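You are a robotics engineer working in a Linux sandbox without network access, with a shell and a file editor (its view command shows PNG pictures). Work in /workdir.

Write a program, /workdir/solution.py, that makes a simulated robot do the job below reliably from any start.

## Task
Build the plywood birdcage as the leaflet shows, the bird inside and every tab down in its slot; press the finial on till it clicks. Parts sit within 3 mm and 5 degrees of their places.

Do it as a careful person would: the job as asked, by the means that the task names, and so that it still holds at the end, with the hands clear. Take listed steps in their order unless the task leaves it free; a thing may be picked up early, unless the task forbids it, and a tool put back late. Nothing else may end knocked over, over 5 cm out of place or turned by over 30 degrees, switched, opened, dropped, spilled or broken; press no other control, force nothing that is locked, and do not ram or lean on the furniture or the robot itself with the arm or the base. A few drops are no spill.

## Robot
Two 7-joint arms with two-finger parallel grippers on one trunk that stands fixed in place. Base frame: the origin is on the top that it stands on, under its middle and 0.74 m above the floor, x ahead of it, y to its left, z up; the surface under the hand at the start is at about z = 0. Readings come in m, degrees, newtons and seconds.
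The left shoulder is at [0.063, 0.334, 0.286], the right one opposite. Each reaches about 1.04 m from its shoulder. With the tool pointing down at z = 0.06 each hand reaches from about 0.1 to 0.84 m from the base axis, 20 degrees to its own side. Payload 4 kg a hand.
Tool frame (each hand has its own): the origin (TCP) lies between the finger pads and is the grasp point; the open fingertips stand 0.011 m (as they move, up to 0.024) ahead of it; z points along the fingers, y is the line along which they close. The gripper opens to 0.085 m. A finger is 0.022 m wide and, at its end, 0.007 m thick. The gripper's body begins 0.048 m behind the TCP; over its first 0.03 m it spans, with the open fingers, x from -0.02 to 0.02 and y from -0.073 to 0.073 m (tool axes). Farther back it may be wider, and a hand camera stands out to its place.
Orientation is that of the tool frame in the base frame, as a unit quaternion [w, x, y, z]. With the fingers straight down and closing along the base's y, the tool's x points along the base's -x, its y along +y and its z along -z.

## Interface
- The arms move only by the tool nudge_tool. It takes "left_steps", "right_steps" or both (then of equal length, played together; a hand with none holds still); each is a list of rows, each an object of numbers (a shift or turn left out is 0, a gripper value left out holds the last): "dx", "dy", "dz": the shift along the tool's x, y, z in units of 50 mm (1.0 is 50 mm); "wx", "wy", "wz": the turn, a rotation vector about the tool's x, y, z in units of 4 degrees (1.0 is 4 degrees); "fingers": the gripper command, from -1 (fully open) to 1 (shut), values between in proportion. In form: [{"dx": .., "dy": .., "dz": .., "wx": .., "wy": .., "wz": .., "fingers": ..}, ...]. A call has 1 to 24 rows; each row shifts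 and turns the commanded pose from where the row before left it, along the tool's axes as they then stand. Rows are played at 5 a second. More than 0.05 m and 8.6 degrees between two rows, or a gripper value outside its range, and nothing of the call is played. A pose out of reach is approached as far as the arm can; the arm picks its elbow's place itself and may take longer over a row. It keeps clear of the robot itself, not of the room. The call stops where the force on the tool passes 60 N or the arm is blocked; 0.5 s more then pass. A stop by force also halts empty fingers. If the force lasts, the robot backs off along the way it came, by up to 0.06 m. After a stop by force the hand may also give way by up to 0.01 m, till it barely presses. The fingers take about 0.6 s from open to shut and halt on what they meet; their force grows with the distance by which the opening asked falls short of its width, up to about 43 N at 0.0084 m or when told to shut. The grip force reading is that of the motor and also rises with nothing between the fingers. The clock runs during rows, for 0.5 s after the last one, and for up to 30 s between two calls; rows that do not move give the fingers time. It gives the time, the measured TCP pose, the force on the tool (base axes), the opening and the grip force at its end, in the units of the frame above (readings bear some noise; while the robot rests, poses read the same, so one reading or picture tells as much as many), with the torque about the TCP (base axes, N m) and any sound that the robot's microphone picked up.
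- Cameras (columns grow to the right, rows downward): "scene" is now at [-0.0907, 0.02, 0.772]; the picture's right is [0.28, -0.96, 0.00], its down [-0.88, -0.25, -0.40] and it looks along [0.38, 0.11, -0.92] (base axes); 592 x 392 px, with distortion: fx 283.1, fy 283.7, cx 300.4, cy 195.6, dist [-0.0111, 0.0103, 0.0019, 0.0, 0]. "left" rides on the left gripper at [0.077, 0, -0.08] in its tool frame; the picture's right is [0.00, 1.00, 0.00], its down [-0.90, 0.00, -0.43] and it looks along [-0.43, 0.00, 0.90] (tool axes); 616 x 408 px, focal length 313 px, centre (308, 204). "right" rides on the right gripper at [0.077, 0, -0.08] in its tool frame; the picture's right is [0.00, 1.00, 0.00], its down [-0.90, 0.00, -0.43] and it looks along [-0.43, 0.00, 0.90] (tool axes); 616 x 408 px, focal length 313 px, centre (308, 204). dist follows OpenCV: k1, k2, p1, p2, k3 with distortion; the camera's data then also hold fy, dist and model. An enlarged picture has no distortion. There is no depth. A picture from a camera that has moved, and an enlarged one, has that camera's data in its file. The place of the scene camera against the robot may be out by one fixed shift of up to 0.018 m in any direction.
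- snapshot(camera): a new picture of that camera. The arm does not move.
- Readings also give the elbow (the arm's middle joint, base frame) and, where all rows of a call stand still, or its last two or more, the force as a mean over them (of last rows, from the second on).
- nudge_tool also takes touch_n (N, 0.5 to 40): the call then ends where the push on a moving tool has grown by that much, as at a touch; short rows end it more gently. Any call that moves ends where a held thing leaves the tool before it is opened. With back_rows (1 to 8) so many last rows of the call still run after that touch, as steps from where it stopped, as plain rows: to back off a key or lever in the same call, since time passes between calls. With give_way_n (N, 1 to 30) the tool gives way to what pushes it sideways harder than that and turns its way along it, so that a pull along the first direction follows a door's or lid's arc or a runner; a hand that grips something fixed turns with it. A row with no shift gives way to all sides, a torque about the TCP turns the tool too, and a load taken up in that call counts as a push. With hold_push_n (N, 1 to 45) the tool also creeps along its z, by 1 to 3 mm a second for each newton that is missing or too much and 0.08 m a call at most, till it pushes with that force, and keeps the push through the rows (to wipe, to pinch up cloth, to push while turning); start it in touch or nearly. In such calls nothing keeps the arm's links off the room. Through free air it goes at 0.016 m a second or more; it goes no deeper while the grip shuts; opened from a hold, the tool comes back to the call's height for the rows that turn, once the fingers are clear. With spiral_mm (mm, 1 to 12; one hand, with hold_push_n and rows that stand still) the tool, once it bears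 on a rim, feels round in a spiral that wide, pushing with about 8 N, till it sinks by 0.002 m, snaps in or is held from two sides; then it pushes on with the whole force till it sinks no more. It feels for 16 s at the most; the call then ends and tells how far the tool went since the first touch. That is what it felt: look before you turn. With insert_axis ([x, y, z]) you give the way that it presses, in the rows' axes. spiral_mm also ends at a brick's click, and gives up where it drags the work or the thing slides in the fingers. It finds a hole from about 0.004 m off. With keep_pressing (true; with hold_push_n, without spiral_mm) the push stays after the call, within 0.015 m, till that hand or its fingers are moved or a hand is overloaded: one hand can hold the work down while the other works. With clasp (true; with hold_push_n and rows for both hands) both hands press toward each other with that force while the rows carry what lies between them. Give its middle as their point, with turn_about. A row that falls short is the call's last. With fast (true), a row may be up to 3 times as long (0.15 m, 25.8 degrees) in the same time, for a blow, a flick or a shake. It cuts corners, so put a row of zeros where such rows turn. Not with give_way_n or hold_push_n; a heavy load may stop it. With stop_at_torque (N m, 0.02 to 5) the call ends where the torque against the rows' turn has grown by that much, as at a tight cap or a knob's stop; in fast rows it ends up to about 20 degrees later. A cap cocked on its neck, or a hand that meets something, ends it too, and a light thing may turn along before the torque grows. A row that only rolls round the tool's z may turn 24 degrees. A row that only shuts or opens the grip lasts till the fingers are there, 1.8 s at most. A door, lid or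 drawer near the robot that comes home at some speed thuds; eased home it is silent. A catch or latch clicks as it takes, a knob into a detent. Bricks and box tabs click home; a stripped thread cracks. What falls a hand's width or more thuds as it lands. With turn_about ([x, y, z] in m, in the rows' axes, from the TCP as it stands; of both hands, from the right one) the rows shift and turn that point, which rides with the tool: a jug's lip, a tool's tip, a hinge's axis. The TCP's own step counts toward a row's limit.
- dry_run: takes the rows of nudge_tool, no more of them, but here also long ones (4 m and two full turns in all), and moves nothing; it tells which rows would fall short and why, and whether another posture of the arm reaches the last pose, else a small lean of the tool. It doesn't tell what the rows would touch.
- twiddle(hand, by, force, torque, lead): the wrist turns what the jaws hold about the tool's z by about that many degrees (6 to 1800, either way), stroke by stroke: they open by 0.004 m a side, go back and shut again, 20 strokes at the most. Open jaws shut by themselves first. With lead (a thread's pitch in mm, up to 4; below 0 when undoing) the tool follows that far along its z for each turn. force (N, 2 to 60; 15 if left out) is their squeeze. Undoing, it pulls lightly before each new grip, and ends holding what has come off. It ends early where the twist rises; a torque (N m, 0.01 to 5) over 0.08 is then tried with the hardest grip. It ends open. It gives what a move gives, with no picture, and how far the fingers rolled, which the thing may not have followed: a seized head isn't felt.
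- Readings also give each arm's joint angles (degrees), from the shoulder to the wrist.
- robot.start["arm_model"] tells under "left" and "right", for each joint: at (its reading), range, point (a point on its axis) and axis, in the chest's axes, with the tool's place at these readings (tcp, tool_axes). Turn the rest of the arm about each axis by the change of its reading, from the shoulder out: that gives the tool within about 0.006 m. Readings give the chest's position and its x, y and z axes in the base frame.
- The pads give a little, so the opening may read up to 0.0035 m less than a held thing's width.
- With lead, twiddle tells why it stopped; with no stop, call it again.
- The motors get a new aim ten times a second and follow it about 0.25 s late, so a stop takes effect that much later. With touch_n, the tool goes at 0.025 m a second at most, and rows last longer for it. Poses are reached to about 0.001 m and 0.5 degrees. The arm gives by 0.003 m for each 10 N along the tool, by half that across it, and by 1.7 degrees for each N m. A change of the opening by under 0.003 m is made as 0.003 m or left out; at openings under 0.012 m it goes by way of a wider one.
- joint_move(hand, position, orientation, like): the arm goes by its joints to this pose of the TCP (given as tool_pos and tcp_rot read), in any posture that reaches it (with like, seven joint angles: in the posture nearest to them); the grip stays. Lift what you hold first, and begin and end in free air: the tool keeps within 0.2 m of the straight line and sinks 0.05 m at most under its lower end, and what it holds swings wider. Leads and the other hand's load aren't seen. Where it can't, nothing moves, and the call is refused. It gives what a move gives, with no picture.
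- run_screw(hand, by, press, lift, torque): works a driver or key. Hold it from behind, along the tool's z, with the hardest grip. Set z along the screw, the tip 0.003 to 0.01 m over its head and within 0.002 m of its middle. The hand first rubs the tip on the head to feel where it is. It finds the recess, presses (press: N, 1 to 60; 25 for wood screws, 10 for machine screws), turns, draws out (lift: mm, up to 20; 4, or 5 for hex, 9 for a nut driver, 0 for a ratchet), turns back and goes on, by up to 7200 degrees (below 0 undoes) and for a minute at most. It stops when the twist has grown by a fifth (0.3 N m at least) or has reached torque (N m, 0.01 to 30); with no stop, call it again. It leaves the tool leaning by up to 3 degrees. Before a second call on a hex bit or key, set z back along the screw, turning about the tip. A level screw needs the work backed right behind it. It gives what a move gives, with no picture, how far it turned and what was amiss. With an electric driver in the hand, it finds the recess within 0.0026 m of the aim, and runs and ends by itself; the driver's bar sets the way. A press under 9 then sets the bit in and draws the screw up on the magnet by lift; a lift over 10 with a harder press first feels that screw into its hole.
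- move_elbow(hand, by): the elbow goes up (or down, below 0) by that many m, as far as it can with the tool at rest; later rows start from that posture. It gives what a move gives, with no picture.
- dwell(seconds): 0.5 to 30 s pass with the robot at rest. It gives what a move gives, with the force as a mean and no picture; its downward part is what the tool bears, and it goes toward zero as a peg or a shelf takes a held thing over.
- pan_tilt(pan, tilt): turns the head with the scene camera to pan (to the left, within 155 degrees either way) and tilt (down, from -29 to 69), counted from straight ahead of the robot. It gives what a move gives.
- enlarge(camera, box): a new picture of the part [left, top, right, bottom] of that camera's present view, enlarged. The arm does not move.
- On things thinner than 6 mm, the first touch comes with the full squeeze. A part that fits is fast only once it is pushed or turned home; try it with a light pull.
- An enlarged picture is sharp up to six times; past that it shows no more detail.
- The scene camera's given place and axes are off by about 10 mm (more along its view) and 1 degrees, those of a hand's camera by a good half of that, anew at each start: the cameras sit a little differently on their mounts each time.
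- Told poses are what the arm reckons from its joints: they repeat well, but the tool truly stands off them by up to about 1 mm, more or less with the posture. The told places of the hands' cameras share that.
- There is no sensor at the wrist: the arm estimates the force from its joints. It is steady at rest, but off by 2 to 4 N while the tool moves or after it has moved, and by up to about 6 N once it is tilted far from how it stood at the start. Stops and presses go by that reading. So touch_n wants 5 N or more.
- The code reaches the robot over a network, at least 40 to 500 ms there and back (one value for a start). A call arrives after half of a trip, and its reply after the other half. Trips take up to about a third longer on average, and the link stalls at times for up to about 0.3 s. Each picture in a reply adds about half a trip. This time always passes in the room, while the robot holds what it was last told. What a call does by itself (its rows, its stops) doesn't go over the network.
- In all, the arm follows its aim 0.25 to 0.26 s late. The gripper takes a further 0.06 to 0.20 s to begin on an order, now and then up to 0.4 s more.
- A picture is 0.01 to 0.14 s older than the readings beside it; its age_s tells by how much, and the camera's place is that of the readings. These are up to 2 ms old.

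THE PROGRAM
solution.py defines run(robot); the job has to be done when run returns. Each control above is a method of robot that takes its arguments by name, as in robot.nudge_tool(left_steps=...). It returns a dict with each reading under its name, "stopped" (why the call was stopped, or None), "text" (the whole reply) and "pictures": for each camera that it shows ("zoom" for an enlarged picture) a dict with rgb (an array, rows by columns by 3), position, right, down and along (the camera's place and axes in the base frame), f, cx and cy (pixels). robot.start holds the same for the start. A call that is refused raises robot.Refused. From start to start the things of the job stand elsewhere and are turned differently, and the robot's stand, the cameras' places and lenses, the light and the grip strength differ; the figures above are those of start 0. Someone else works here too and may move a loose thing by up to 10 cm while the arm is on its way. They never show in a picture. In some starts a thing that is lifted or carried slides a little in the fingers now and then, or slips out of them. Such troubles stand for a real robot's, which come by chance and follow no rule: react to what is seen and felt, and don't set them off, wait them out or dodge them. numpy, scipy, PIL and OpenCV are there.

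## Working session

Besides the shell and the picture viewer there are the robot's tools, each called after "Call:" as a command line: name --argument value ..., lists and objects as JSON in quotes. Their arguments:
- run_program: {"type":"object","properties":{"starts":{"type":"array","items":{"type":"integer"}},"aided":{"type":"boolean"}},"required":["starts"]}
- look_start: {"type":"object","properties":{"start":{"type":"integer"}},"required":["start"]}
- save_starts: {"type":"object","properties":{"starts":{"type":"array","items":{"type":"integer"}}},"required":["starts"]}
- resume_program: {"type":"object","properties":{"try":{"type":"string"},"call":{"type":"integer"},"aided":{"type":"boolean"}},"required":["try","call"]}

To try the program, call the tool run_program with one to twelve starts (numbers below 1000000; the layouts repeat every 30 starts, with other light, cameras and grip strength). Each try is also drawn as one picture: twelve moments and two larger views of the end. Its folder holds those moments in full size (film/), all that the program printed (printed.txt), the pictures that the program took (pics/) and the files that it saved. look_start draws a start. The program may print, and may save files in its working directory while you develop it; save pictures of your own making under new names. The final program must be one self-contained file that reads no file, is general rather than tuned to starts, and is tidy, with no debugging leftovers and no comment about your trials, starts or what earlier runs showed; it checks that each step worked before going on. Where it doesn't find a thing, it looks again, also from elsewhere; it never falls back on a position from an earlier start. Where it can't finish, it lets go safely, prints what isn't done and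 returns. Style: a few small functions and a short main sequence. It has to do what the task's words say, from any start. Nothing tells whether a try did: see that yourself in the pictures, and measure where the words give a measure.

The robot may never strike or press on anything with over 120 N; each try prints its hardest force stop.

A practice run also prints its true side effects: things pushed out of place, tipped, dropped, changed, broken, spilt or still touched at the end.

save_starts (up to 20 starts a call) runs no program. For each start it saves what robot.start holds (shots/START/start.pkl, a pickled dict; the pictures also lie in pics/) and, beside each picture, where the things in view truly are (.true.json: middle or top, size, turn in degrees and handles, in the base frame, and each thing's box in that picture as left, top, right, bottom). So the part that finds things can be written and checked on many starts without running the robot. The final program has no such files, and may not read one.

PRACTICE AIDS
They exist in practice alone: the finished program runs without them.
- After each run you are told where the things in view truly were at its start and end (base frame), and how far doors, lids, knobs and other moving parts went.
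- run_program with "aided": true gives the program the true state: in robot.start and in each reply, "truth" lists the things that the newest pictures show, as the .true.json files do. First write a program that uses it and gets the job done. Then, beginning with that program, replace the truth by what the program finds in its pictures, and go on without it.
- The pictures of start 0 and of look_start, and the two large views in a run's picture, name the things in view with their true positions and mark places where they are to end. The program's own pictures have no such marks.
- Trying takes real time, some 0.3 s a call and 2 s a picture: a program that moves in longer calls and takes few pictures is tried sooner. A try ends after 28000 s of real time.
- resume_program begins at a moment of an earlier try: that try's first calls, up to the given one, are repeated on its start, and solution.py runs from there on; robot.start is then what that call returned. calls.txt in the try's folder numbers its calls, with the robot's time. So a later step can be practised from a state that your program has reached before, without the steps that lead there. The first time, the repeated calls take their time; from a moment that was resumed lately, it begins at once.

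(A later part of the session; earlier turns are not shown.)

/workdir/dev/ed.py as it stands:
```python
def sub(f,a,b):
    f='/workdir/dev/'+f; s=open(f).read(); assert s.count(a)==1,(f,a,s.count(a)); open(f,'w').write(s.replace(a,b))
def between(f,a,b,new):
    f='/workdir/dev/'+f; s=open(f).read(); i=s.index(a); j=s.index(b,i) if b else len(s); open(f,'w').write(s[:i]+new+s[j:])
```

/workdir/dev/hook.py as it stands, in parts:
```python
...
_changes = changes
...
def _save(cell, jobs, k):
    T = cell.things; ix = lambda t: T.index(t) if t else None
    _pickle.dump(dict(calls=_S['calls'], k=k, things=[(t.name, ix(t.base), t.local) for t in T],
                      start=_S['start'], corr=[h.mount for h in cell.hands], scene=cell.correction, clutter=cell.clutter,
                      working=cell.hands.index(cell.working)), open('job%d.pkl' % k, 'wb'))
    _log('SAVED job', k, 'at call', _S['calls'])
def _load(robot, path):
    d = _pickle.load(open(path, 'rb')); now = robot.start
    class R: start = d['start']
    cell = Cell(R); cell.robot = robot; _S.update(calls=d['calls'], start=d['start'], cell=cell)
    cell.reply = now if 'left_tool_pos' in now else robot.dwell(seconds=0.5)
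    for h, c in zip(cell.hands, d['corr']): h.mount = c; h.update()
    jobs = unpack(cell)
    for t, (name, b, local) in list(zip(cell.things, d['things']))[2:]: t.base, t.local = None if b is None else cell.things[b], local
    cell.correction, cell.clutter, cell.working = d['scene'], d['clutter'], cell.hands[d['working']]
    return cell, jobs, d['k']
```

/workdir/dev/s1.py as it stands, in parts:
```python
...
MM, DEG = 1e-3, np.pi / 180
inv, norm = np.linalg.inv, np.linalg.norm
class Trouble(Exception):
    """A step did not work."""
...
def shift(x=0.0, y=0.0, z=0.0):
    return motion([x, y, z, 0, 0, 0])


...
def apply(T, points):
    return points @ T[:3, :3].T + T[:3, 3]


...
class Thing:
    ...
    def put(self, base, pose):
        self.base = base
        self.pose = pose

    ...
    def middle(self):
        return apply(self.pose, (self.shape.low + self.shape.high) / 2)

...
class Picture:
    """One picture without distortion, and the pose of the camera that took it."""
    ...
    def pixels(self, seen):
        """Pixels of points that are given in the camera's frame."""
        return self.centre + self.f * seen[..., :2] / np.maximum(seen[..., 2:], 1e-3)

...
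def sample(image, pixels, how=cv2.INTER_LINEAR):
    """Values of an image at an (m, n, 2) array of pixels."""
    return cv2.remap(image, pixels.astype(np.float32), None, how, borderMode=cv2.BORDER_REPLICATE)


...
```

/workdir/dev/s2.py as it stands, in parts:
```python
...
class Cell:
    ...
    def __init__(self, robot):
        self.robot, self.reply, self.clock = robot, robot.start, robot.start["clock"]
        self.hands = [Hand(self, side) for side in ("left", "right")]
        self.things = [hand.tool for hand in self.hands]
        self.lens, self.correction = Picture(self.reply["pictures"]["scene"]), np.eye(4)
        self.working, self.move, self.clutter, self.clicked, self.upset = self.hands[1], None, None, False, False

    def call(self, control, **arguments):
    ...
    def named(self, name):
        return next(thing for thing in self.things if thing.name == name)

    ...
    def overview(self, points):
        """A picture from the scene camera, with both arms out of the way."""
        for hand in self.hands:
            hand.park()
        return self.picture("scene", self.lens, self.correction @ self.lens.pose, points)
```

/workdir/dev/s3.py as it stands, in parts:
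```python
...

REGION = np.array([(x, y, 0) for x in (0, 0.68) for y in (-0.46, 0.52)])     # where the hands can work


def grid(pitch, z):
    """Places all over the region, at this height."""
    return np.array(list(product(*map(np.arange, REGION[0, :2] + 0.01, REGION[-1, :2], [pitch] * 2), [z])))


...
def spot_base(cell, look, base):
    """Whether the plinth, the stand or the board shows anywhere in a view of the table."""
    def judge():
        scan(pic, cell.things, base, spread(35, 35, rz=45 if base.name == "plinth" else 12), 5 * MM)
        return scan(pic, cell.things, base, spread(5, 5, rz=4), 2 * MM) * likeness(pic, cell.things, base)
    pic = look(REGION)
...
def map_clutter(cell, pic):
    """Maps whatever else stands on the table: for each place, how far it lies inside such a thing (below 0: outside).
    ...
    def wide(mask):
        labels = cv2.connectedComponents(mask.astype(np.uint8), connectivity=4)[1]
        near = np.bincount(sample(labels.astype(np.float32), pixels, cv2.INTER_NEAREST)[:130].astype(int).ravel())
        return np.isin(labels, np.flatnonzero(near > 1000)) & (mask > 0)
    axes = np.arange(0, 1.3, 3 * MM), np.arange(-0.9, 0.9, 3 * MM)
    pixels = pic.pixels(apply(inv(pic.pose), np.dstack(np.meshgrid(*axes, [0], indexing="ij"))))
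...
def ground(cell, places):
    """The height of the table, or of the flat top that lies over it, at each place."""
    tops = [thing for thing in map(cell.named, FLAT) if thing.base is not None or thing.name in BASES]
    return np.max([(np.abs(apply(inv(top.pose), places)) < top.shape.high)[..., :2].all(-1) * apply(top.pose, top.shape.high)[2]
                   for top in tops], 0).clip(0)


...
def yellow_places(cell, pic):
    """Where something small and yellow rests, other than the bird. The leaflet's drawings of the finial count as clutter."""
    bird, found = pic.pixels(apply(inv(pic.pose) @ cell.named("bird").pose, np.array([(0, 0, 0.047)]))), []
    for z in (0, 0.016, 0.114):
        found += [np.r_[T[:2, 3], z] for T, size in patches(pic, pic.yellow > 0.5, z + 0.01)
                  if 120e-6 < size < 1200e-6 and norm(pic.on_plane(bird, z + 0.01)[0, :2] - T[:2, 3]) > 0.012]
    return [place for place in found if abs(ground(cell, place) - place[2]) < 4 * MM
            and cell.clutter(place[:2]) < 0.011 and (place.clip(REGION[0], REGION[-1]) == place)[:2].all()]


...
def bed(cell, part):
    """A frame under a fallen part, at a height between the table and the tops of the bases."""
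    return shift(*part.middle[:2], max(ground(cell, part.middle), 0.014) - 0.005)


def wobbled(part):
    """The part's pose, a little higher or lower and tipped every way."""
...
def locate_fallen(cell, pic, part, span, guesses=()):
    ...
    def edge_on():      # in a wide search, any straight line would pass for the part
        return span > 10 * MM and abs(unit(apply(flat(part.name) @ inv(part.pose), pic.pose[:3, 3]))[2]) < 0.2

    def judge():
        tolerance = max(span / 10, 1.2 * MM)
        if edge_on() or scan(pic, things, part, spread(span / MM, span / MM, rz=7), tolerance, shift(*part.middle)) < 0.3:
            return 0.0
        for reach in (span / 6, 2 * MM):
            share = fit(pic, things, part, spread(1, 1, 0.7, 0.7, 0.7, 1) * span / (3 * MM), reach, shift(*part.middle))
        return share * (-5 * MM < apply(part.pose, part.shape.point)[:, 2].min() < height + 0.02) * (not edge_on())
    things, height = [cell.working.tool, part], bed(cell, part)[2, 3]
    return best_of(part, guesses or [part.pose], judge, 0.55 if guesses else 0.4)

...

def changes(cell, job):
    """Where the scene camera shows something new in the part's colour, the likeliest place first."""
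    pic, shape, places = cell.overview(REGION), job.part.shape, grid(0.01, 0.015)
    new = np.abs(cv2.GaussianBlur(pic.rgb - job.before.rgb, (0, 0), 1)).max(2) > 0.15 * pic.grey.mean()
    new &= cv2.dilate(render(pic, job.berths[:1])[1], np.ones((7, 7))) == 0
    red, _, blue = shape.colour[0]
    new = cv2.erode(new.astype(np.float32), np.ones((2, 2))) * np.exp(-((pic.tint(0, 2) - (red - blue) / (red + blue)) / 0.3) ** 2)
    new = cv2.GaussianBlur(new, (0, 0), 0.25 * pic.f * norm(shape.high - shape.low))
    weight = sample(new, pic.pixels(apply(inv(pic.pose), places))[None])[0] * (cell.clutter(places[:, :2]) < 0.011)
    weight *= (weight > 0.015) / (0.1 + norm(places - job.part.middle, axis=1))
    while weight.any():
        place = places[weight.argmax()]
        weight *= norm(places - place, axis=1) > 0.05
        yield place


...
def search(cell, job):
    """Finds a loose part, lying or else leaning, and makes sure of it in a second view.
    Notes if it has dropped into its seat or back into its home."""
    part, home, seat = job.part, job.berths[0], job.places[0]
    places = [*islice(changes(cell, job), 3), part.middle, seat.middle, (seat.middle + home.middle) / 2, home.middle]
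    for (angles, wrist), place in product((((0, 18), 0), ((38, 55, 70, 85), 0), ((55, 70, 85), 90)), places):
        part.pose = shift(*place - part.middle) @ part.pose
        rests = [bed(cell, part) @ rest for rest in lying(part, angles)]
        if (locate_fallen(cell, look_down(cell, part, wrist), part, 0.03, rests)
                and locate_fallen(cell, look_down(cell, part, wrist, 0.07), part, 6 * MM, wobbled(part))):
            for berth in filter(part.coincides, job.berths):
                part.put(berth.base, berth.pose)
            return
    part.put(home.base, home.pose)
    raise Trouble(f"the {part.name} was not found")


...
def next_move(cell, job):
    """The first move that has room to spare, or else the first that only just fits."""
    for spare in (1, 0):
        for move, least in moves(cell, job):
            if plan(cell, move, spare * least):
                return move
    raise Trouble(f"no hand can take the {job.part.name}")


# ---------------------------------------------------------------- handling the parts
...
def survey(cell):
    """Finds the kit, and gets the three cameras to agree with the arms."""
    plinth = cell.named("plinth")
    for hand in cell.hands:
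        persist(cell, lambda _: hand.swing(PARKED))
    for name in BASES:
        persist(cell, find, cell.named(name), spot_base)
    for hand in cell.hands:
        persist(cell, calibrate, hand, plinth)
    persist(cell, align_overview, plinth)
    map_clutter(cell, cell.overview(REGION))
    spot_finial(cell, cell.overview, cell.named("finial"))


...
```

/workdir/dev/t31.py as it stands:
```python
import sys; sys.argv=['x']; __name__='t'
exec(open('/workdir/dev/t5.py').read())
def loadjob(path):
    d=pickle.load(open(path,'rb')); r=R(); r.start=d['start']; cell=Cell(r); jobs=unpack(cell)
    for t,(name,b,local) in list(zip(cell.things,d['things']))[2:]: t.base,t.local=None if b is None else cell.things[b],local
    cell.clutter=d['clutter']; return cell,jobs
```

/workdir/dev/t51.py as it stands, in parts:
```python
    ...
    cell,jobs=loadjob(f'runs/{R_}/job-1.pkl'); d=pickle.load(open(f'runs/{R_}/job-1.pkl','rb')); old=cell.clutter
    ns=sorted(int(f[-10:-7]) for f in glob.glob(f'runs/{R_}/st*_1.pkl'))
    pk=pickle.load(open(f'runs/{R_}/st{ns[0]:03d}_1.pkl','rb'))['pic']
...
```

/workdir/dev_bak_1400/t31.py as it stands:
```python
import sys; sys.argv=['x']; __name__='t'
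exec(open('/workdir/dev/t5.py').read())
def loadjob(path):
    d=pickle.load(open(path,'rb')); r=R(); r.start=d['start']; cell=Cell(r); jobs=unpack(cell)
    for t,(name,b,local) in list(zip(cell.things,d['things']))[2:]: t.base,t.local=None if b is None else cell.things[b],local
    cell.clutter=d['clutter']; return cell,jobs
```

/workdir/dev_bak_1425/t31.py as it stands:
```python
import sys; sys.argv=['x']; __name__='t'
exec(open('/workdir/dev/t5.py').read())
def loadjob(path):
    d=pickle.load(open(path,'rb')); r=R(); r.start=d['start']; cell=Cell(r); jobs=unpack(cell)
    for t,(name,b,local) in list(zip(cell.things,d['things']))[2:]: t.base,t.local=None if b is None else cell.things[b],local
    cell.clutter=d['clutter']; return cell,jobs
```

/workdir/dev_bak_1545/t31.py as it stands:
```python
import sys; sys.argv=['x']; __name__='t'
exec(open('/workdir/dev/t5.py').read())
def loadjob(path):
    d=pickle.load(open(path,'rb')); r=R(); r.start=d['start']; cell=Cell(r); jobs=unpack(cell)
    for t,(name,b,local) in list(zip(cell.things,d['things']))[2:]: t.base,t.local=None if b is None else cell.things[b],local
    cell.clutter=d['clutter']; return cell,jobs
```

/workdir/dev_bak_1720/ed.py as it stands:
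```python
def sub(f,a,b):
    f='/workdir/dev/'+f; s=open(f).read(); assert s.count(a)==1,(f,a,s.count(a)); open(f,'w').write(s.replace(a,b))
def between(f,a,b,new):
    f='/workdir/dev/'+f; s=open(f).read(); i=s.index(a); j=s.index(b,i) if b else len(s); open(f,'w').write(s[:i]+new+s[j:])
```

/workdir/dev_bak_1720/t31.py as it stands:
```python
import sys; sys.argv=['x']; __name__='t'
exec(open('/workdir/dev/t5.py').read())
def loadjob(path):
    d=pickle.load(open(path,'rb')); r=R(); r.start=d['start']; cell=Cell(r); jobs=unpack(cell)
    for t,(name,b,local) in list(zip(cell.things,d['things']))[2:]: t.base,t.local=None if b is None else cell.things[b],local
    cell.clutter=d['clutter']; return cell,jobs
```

View /tmp/m.png

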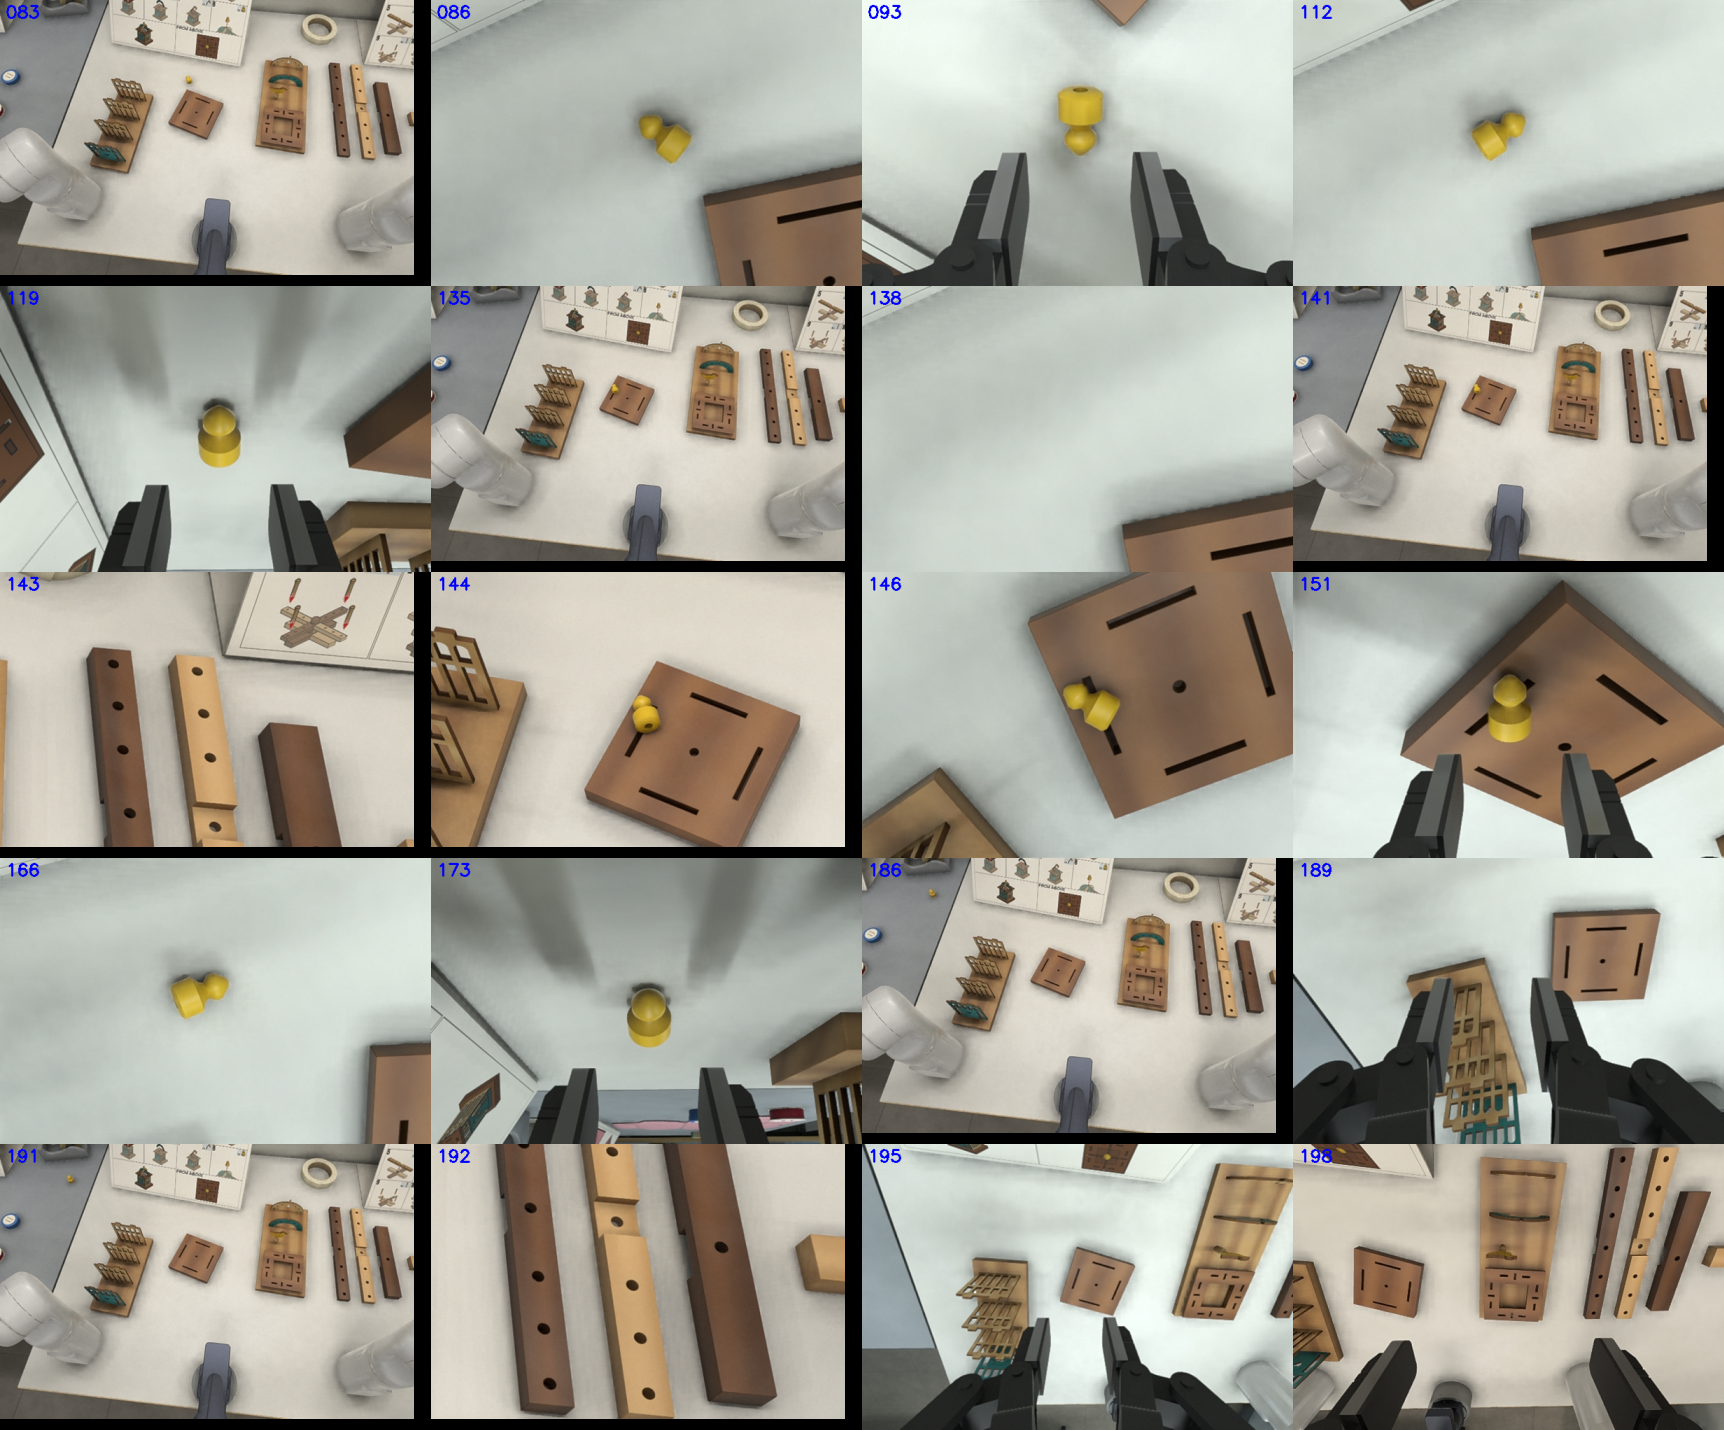

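```bash
cd /workdir; sed -i 's/int(f\[-10:-7\])/int(f[-9:-6])/' dev/t51.py; python3 dev/t51.py $(cd runs; ls -d 044_* 043_start{12,13,15,16,19,23,24,29})
```

```text
(no output)
```

View /tmp/m.png

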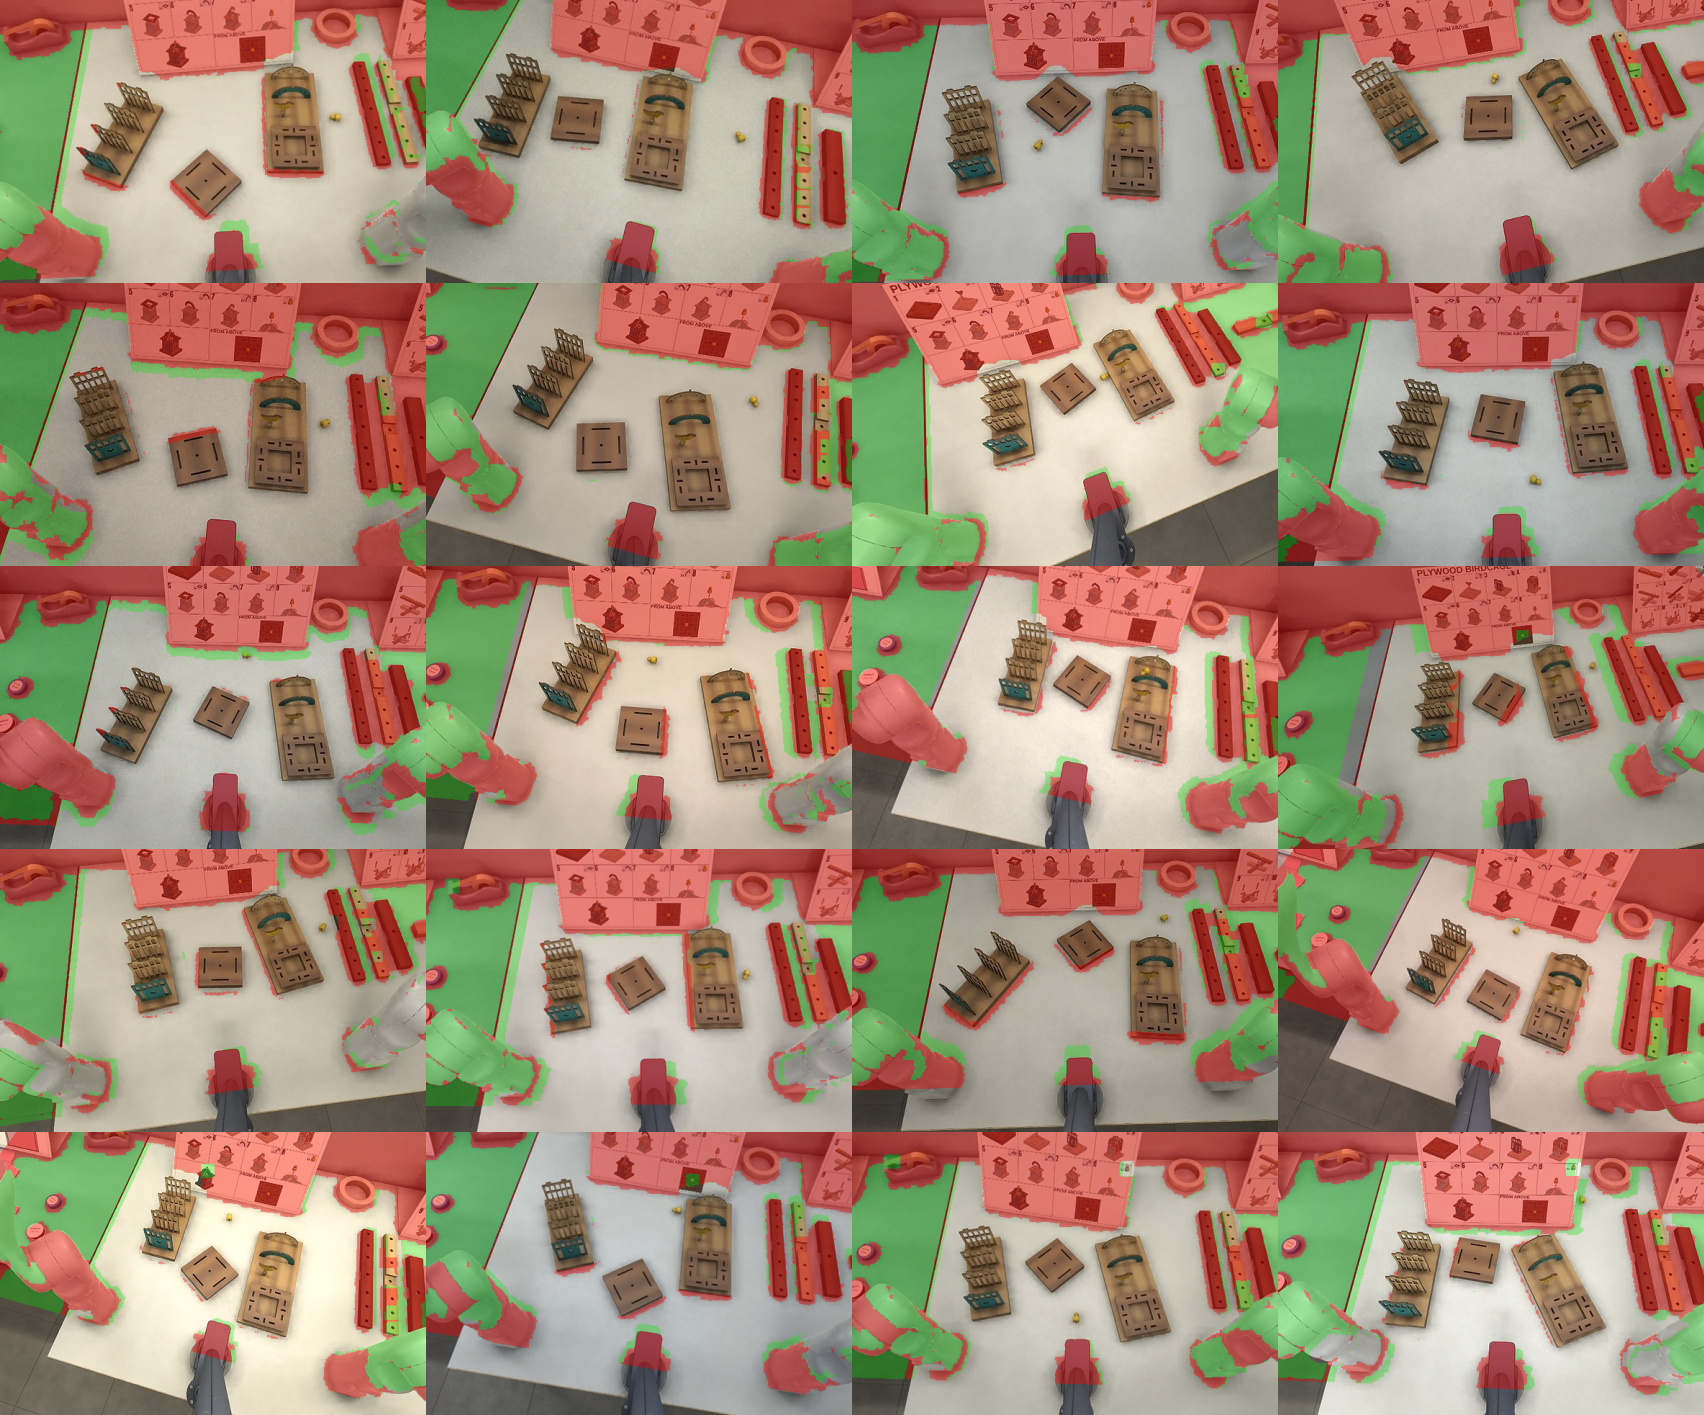

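```bash
cd /workdir; cat > /tmp/e6.py <<'EOF'
exec(open('/workdir/dev/ed.py').read())
f='s3.py'
sub(f,'''        near = np.bincount(sample(labels.astype(np.float32), pixels, cv2.INTER_NEAREST)[:130].astype(int).ravel())
        return np.isin(labels, np.flatnonzero(near > 1000)) & (mask > 0)
''','''        near = sample(labels.astype(np.float32), pixels[axes[0] < 0.45], cv2.INTER_NEAREST).astype(int)
        return np.isin(labels, np.flatnonzero(np.bincount(near.ravel()) * (3 * MM) ** 2 > 0.022)) & (mask > 0)
''')
sub(f,'''    return [place for place in found if abs(ground(cell, place) - place[2]) < 4 * MM
            and cell.clutter(place[:2]) < 0.011 and (place.clip(REGION[0], REGION[-1]) == place)[:2].all()]
''','''    return [place for place in found if abs(ground(cell, place) - place[2]) < 4 * MM
            and cell.clutter(place[:2]) < 0.011 and place[0] > -0.05 and norm(place) < REACH]
''')
sub(f,'''REGION = np.array([(x, y, 0) for x in (0, 0.68) for y in (-0.46, 0.52)])     # where the hands can work
''','''REGION = np.array([(x, y, 0) for x in (0, 0.68) for y in (-0.46, 0.52)])     # where the work is done
REACH = 0.88    # how far from the robot a hand can still fetch something
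''')
sub(f,'''    """A frame under a fallen part, at a height between the table and the tops of the bases."""
    return shift(*part.middle[:2], max(ground(cell, part.middle), 0.014) - 0.005)
''','''    """A frame under a fallen part, at a height between the table and the tops of the bases.
    Over the plinth, the roof frame can only lie on the walls."""
    aloft = part.name == "roof frame" and norm((part.middle - cell.named("plinth").middle)[:2]) < 0.045
    return shift(*part.middle[:2], 0.113 if aloft else max(ground(cell, part.middle), 0.014) - 0.005)
''')
sub(f,'''    def judge():
        tolerance = max(span / 10, 1.2 * MM)
''','''    def lowest():
        return apply(part.pose, part.shape.point)[:, 2].min()

    def judge():
        tolerance, height = max(span / 10, 1.2 * MM), lowest()
''')
sub(f,'''        return share * (-5 * MM < apply(part.pose, part.shape.point)[:, 2].min() < height + 0.02) * (not edge_on())
    things, height = [cell.working.tool, part], bed(cell, part)[2, 3]
''','''        return share * (-5 * MM < lowest() < height + 0.02) * (not edge_on())
    things = [cell.working.tool, part]
''')
sub(f,'''def changes(cell, job):
    """Where the scene camera shows something new in the part's colour, the likeliest place first."""
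    pic, shape, places = cell.overview(REGION), job.part.shape, grid(0.01, 0.015)
    new = np.abs(cv2.GaussianBlur(pic.rgb - job.before.rgb, (0, 0), 1)).max(2) > 0.15 * pic.grey.mean()
''','''def changes(cell, job, before):
    """Where the scene camera shows something new in the part's colour, the likeliest place first."""
    pic, shape, places = cell.overview(REGION), job.part.shape, grid(0.01, 0.015)
    new = np.abs(cv2.GaussianBlur(pic.rgb - before.rgb, (0, 0), 1)).max(2) > 0.15 * pic.grey.mean()
''')
sub(f,'''    places = [*islice(changes(cell, job), 3), part.middle, seat.middle, (seat.middle + home.middle) / 2, home.middle]
''','''    places = [*islice(changes(cell, job, job.before), 3), part.middle, seat.middle, home.middle,
              *islice(changes(cell, job, cell.untouched), 2)]
''')
sub(f,'''                return move
    raise Trouble(f"no hand can take the {job.part.name}")
''','''                return move
    job.part.put(None, job.part.pose)       # so that it is looked at afresh
    raise Trouble(f"no hand can take the {job.part.name}")
''')
sub(f,'''    map_clutter(cell, cell.overview(REGION))
''','''    cell.untouched = cell.overview(REGION)
    map_clutter(cell, cell.untouched)
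''')
f='s2.py'
sub(f,'''        self.working, self.move, self.clutter, self.clicked, self.upset = self.hands[1], None, None, False, False
''','''        self.untouched = self.clutter = None    # the table at first: a picture, and a map of all but the kit
        self.working, self.move, self.clicked, self.upset = self.hands[1], None, False, False
''')
f='hook.py'
sub(f,'''def changes(cell, job):
    r = list(islice(_changes(cell, job), 6));''','''def changes(cell, job, before):
    r = list(islice(_changes(cell, job, before), 6));''')
sub(f,"clutter=cell.clutter,","clutter=cell.clutter, first=cell.untouched.rgb.astype(np.uint8),")
sub(f,"    return cell, jobs, d['k']","    cell.untouched = Picture.__new__(Picture); cell.untouched.rgb = d['first'].astype(np.float32)\n    return cell, jobs, d['k']")
EOF
python3 /tmp/e6.py; grep -n "REGION\|grid(" dev/s3.py
```

```text
5:REGION = np.array([(x, y, 0) for x in (0, 0.68) for y in (-0.46, 0.52)])     # where the work is done
9:def grid(pitch, z):
11:    return np.array(list(product(*map(np.arange, REGION[0, :2] + 0.01, REGION[-1, :2], [pitch] * 2), [z])))
62:    pic = look(REGION)
138:    pixels = pic.pixels(apply(inv(pic.pose), np.dstack(np.meshgrid(*axes, [0], indexing="ij"))))
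200:    guesses = [shift(*place) @ LYING for place in yellow_places(cell, look(REGION))]
265:    pic, shape, places = cell.overview(REGION), job.part.shape, grid(0.01, 0.015)
558:    part, spots = job.part, grid(0.04, 0.01)
847:    job.before = job.before or cell.overview(REGION)
876:    pic = cell.overview(REGION)
942:    cell.untouched = cell.overview(REGION)
```

```bash
cd /workdir; ls dev; wc -l dev/s1.py dev/s2.py dev/s3.py dev/hook.py; cat dev/mk.sh; cat dev/mkx.sh; for f in s1 s2 s3 hook; do python -c "import ast;ast.parse(open('dev/$f.py').read())" && echo ok $f; done
```

```text
cal1.py
ed.py
ex1.py
ex2.py
fall.py
hook.py
kin.py
lg.sh
main.py
meas.py
meas2.py
mk.sh
mkx.sh
mont.py
mot.py
mot2.py
off.py
ov.py
ovm.py
pm.py
s1.py
s2.py
s3.py
s3_old.py
sl.py
t1.py
t2.py
t20.py
t21.py
t22.py
t23.py
t24.py
t25.py
t26.py
t27.py
t3.py
t31.py
t32.py
t4.py
t40.py
t41.py
t42.py
t43.py
t44.py
t45.py
t46.py
t47.py
t48.py
t49.py
t5.py
t50.py
t51.py
t6.py
vis.py
x1.py
x2.py
x20.py
x3.py
x30.py
x4.py
x5.py
x6.py
  446 dev/s1.py
  217 dev/s2.py
  966 dev/s3.py
  117 dev/hook.py
 1746 total
#!/bin/bash
# usage: mk.sh [resume pickle] [last]
cd /workdir; cat dev/s1.py dev/s2.py dev/s3.py dev/hook.py dev/main.py > solution.py
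if [ -n "$1" ] && [ "$1" != "-" ]; then echo "RESUME = '/workdir/$1'" >> solution.py; else echo "RESUME = None" >> solution.py; fi
echo "LAST = ${2:-9}" >> solution.py; python3 -m py_compile solution.py
#!/bin/bash
cd /workdir; cat dev/s1.py dev/s2.py dev/s3.py dev/hook.py dev/$1.py > solution.py; echo "RESUME = '/workdir/$2'" >> solution.py; python3 -m py_compile solution.py
ok s1
ok s2
ok s3
ok hook
```

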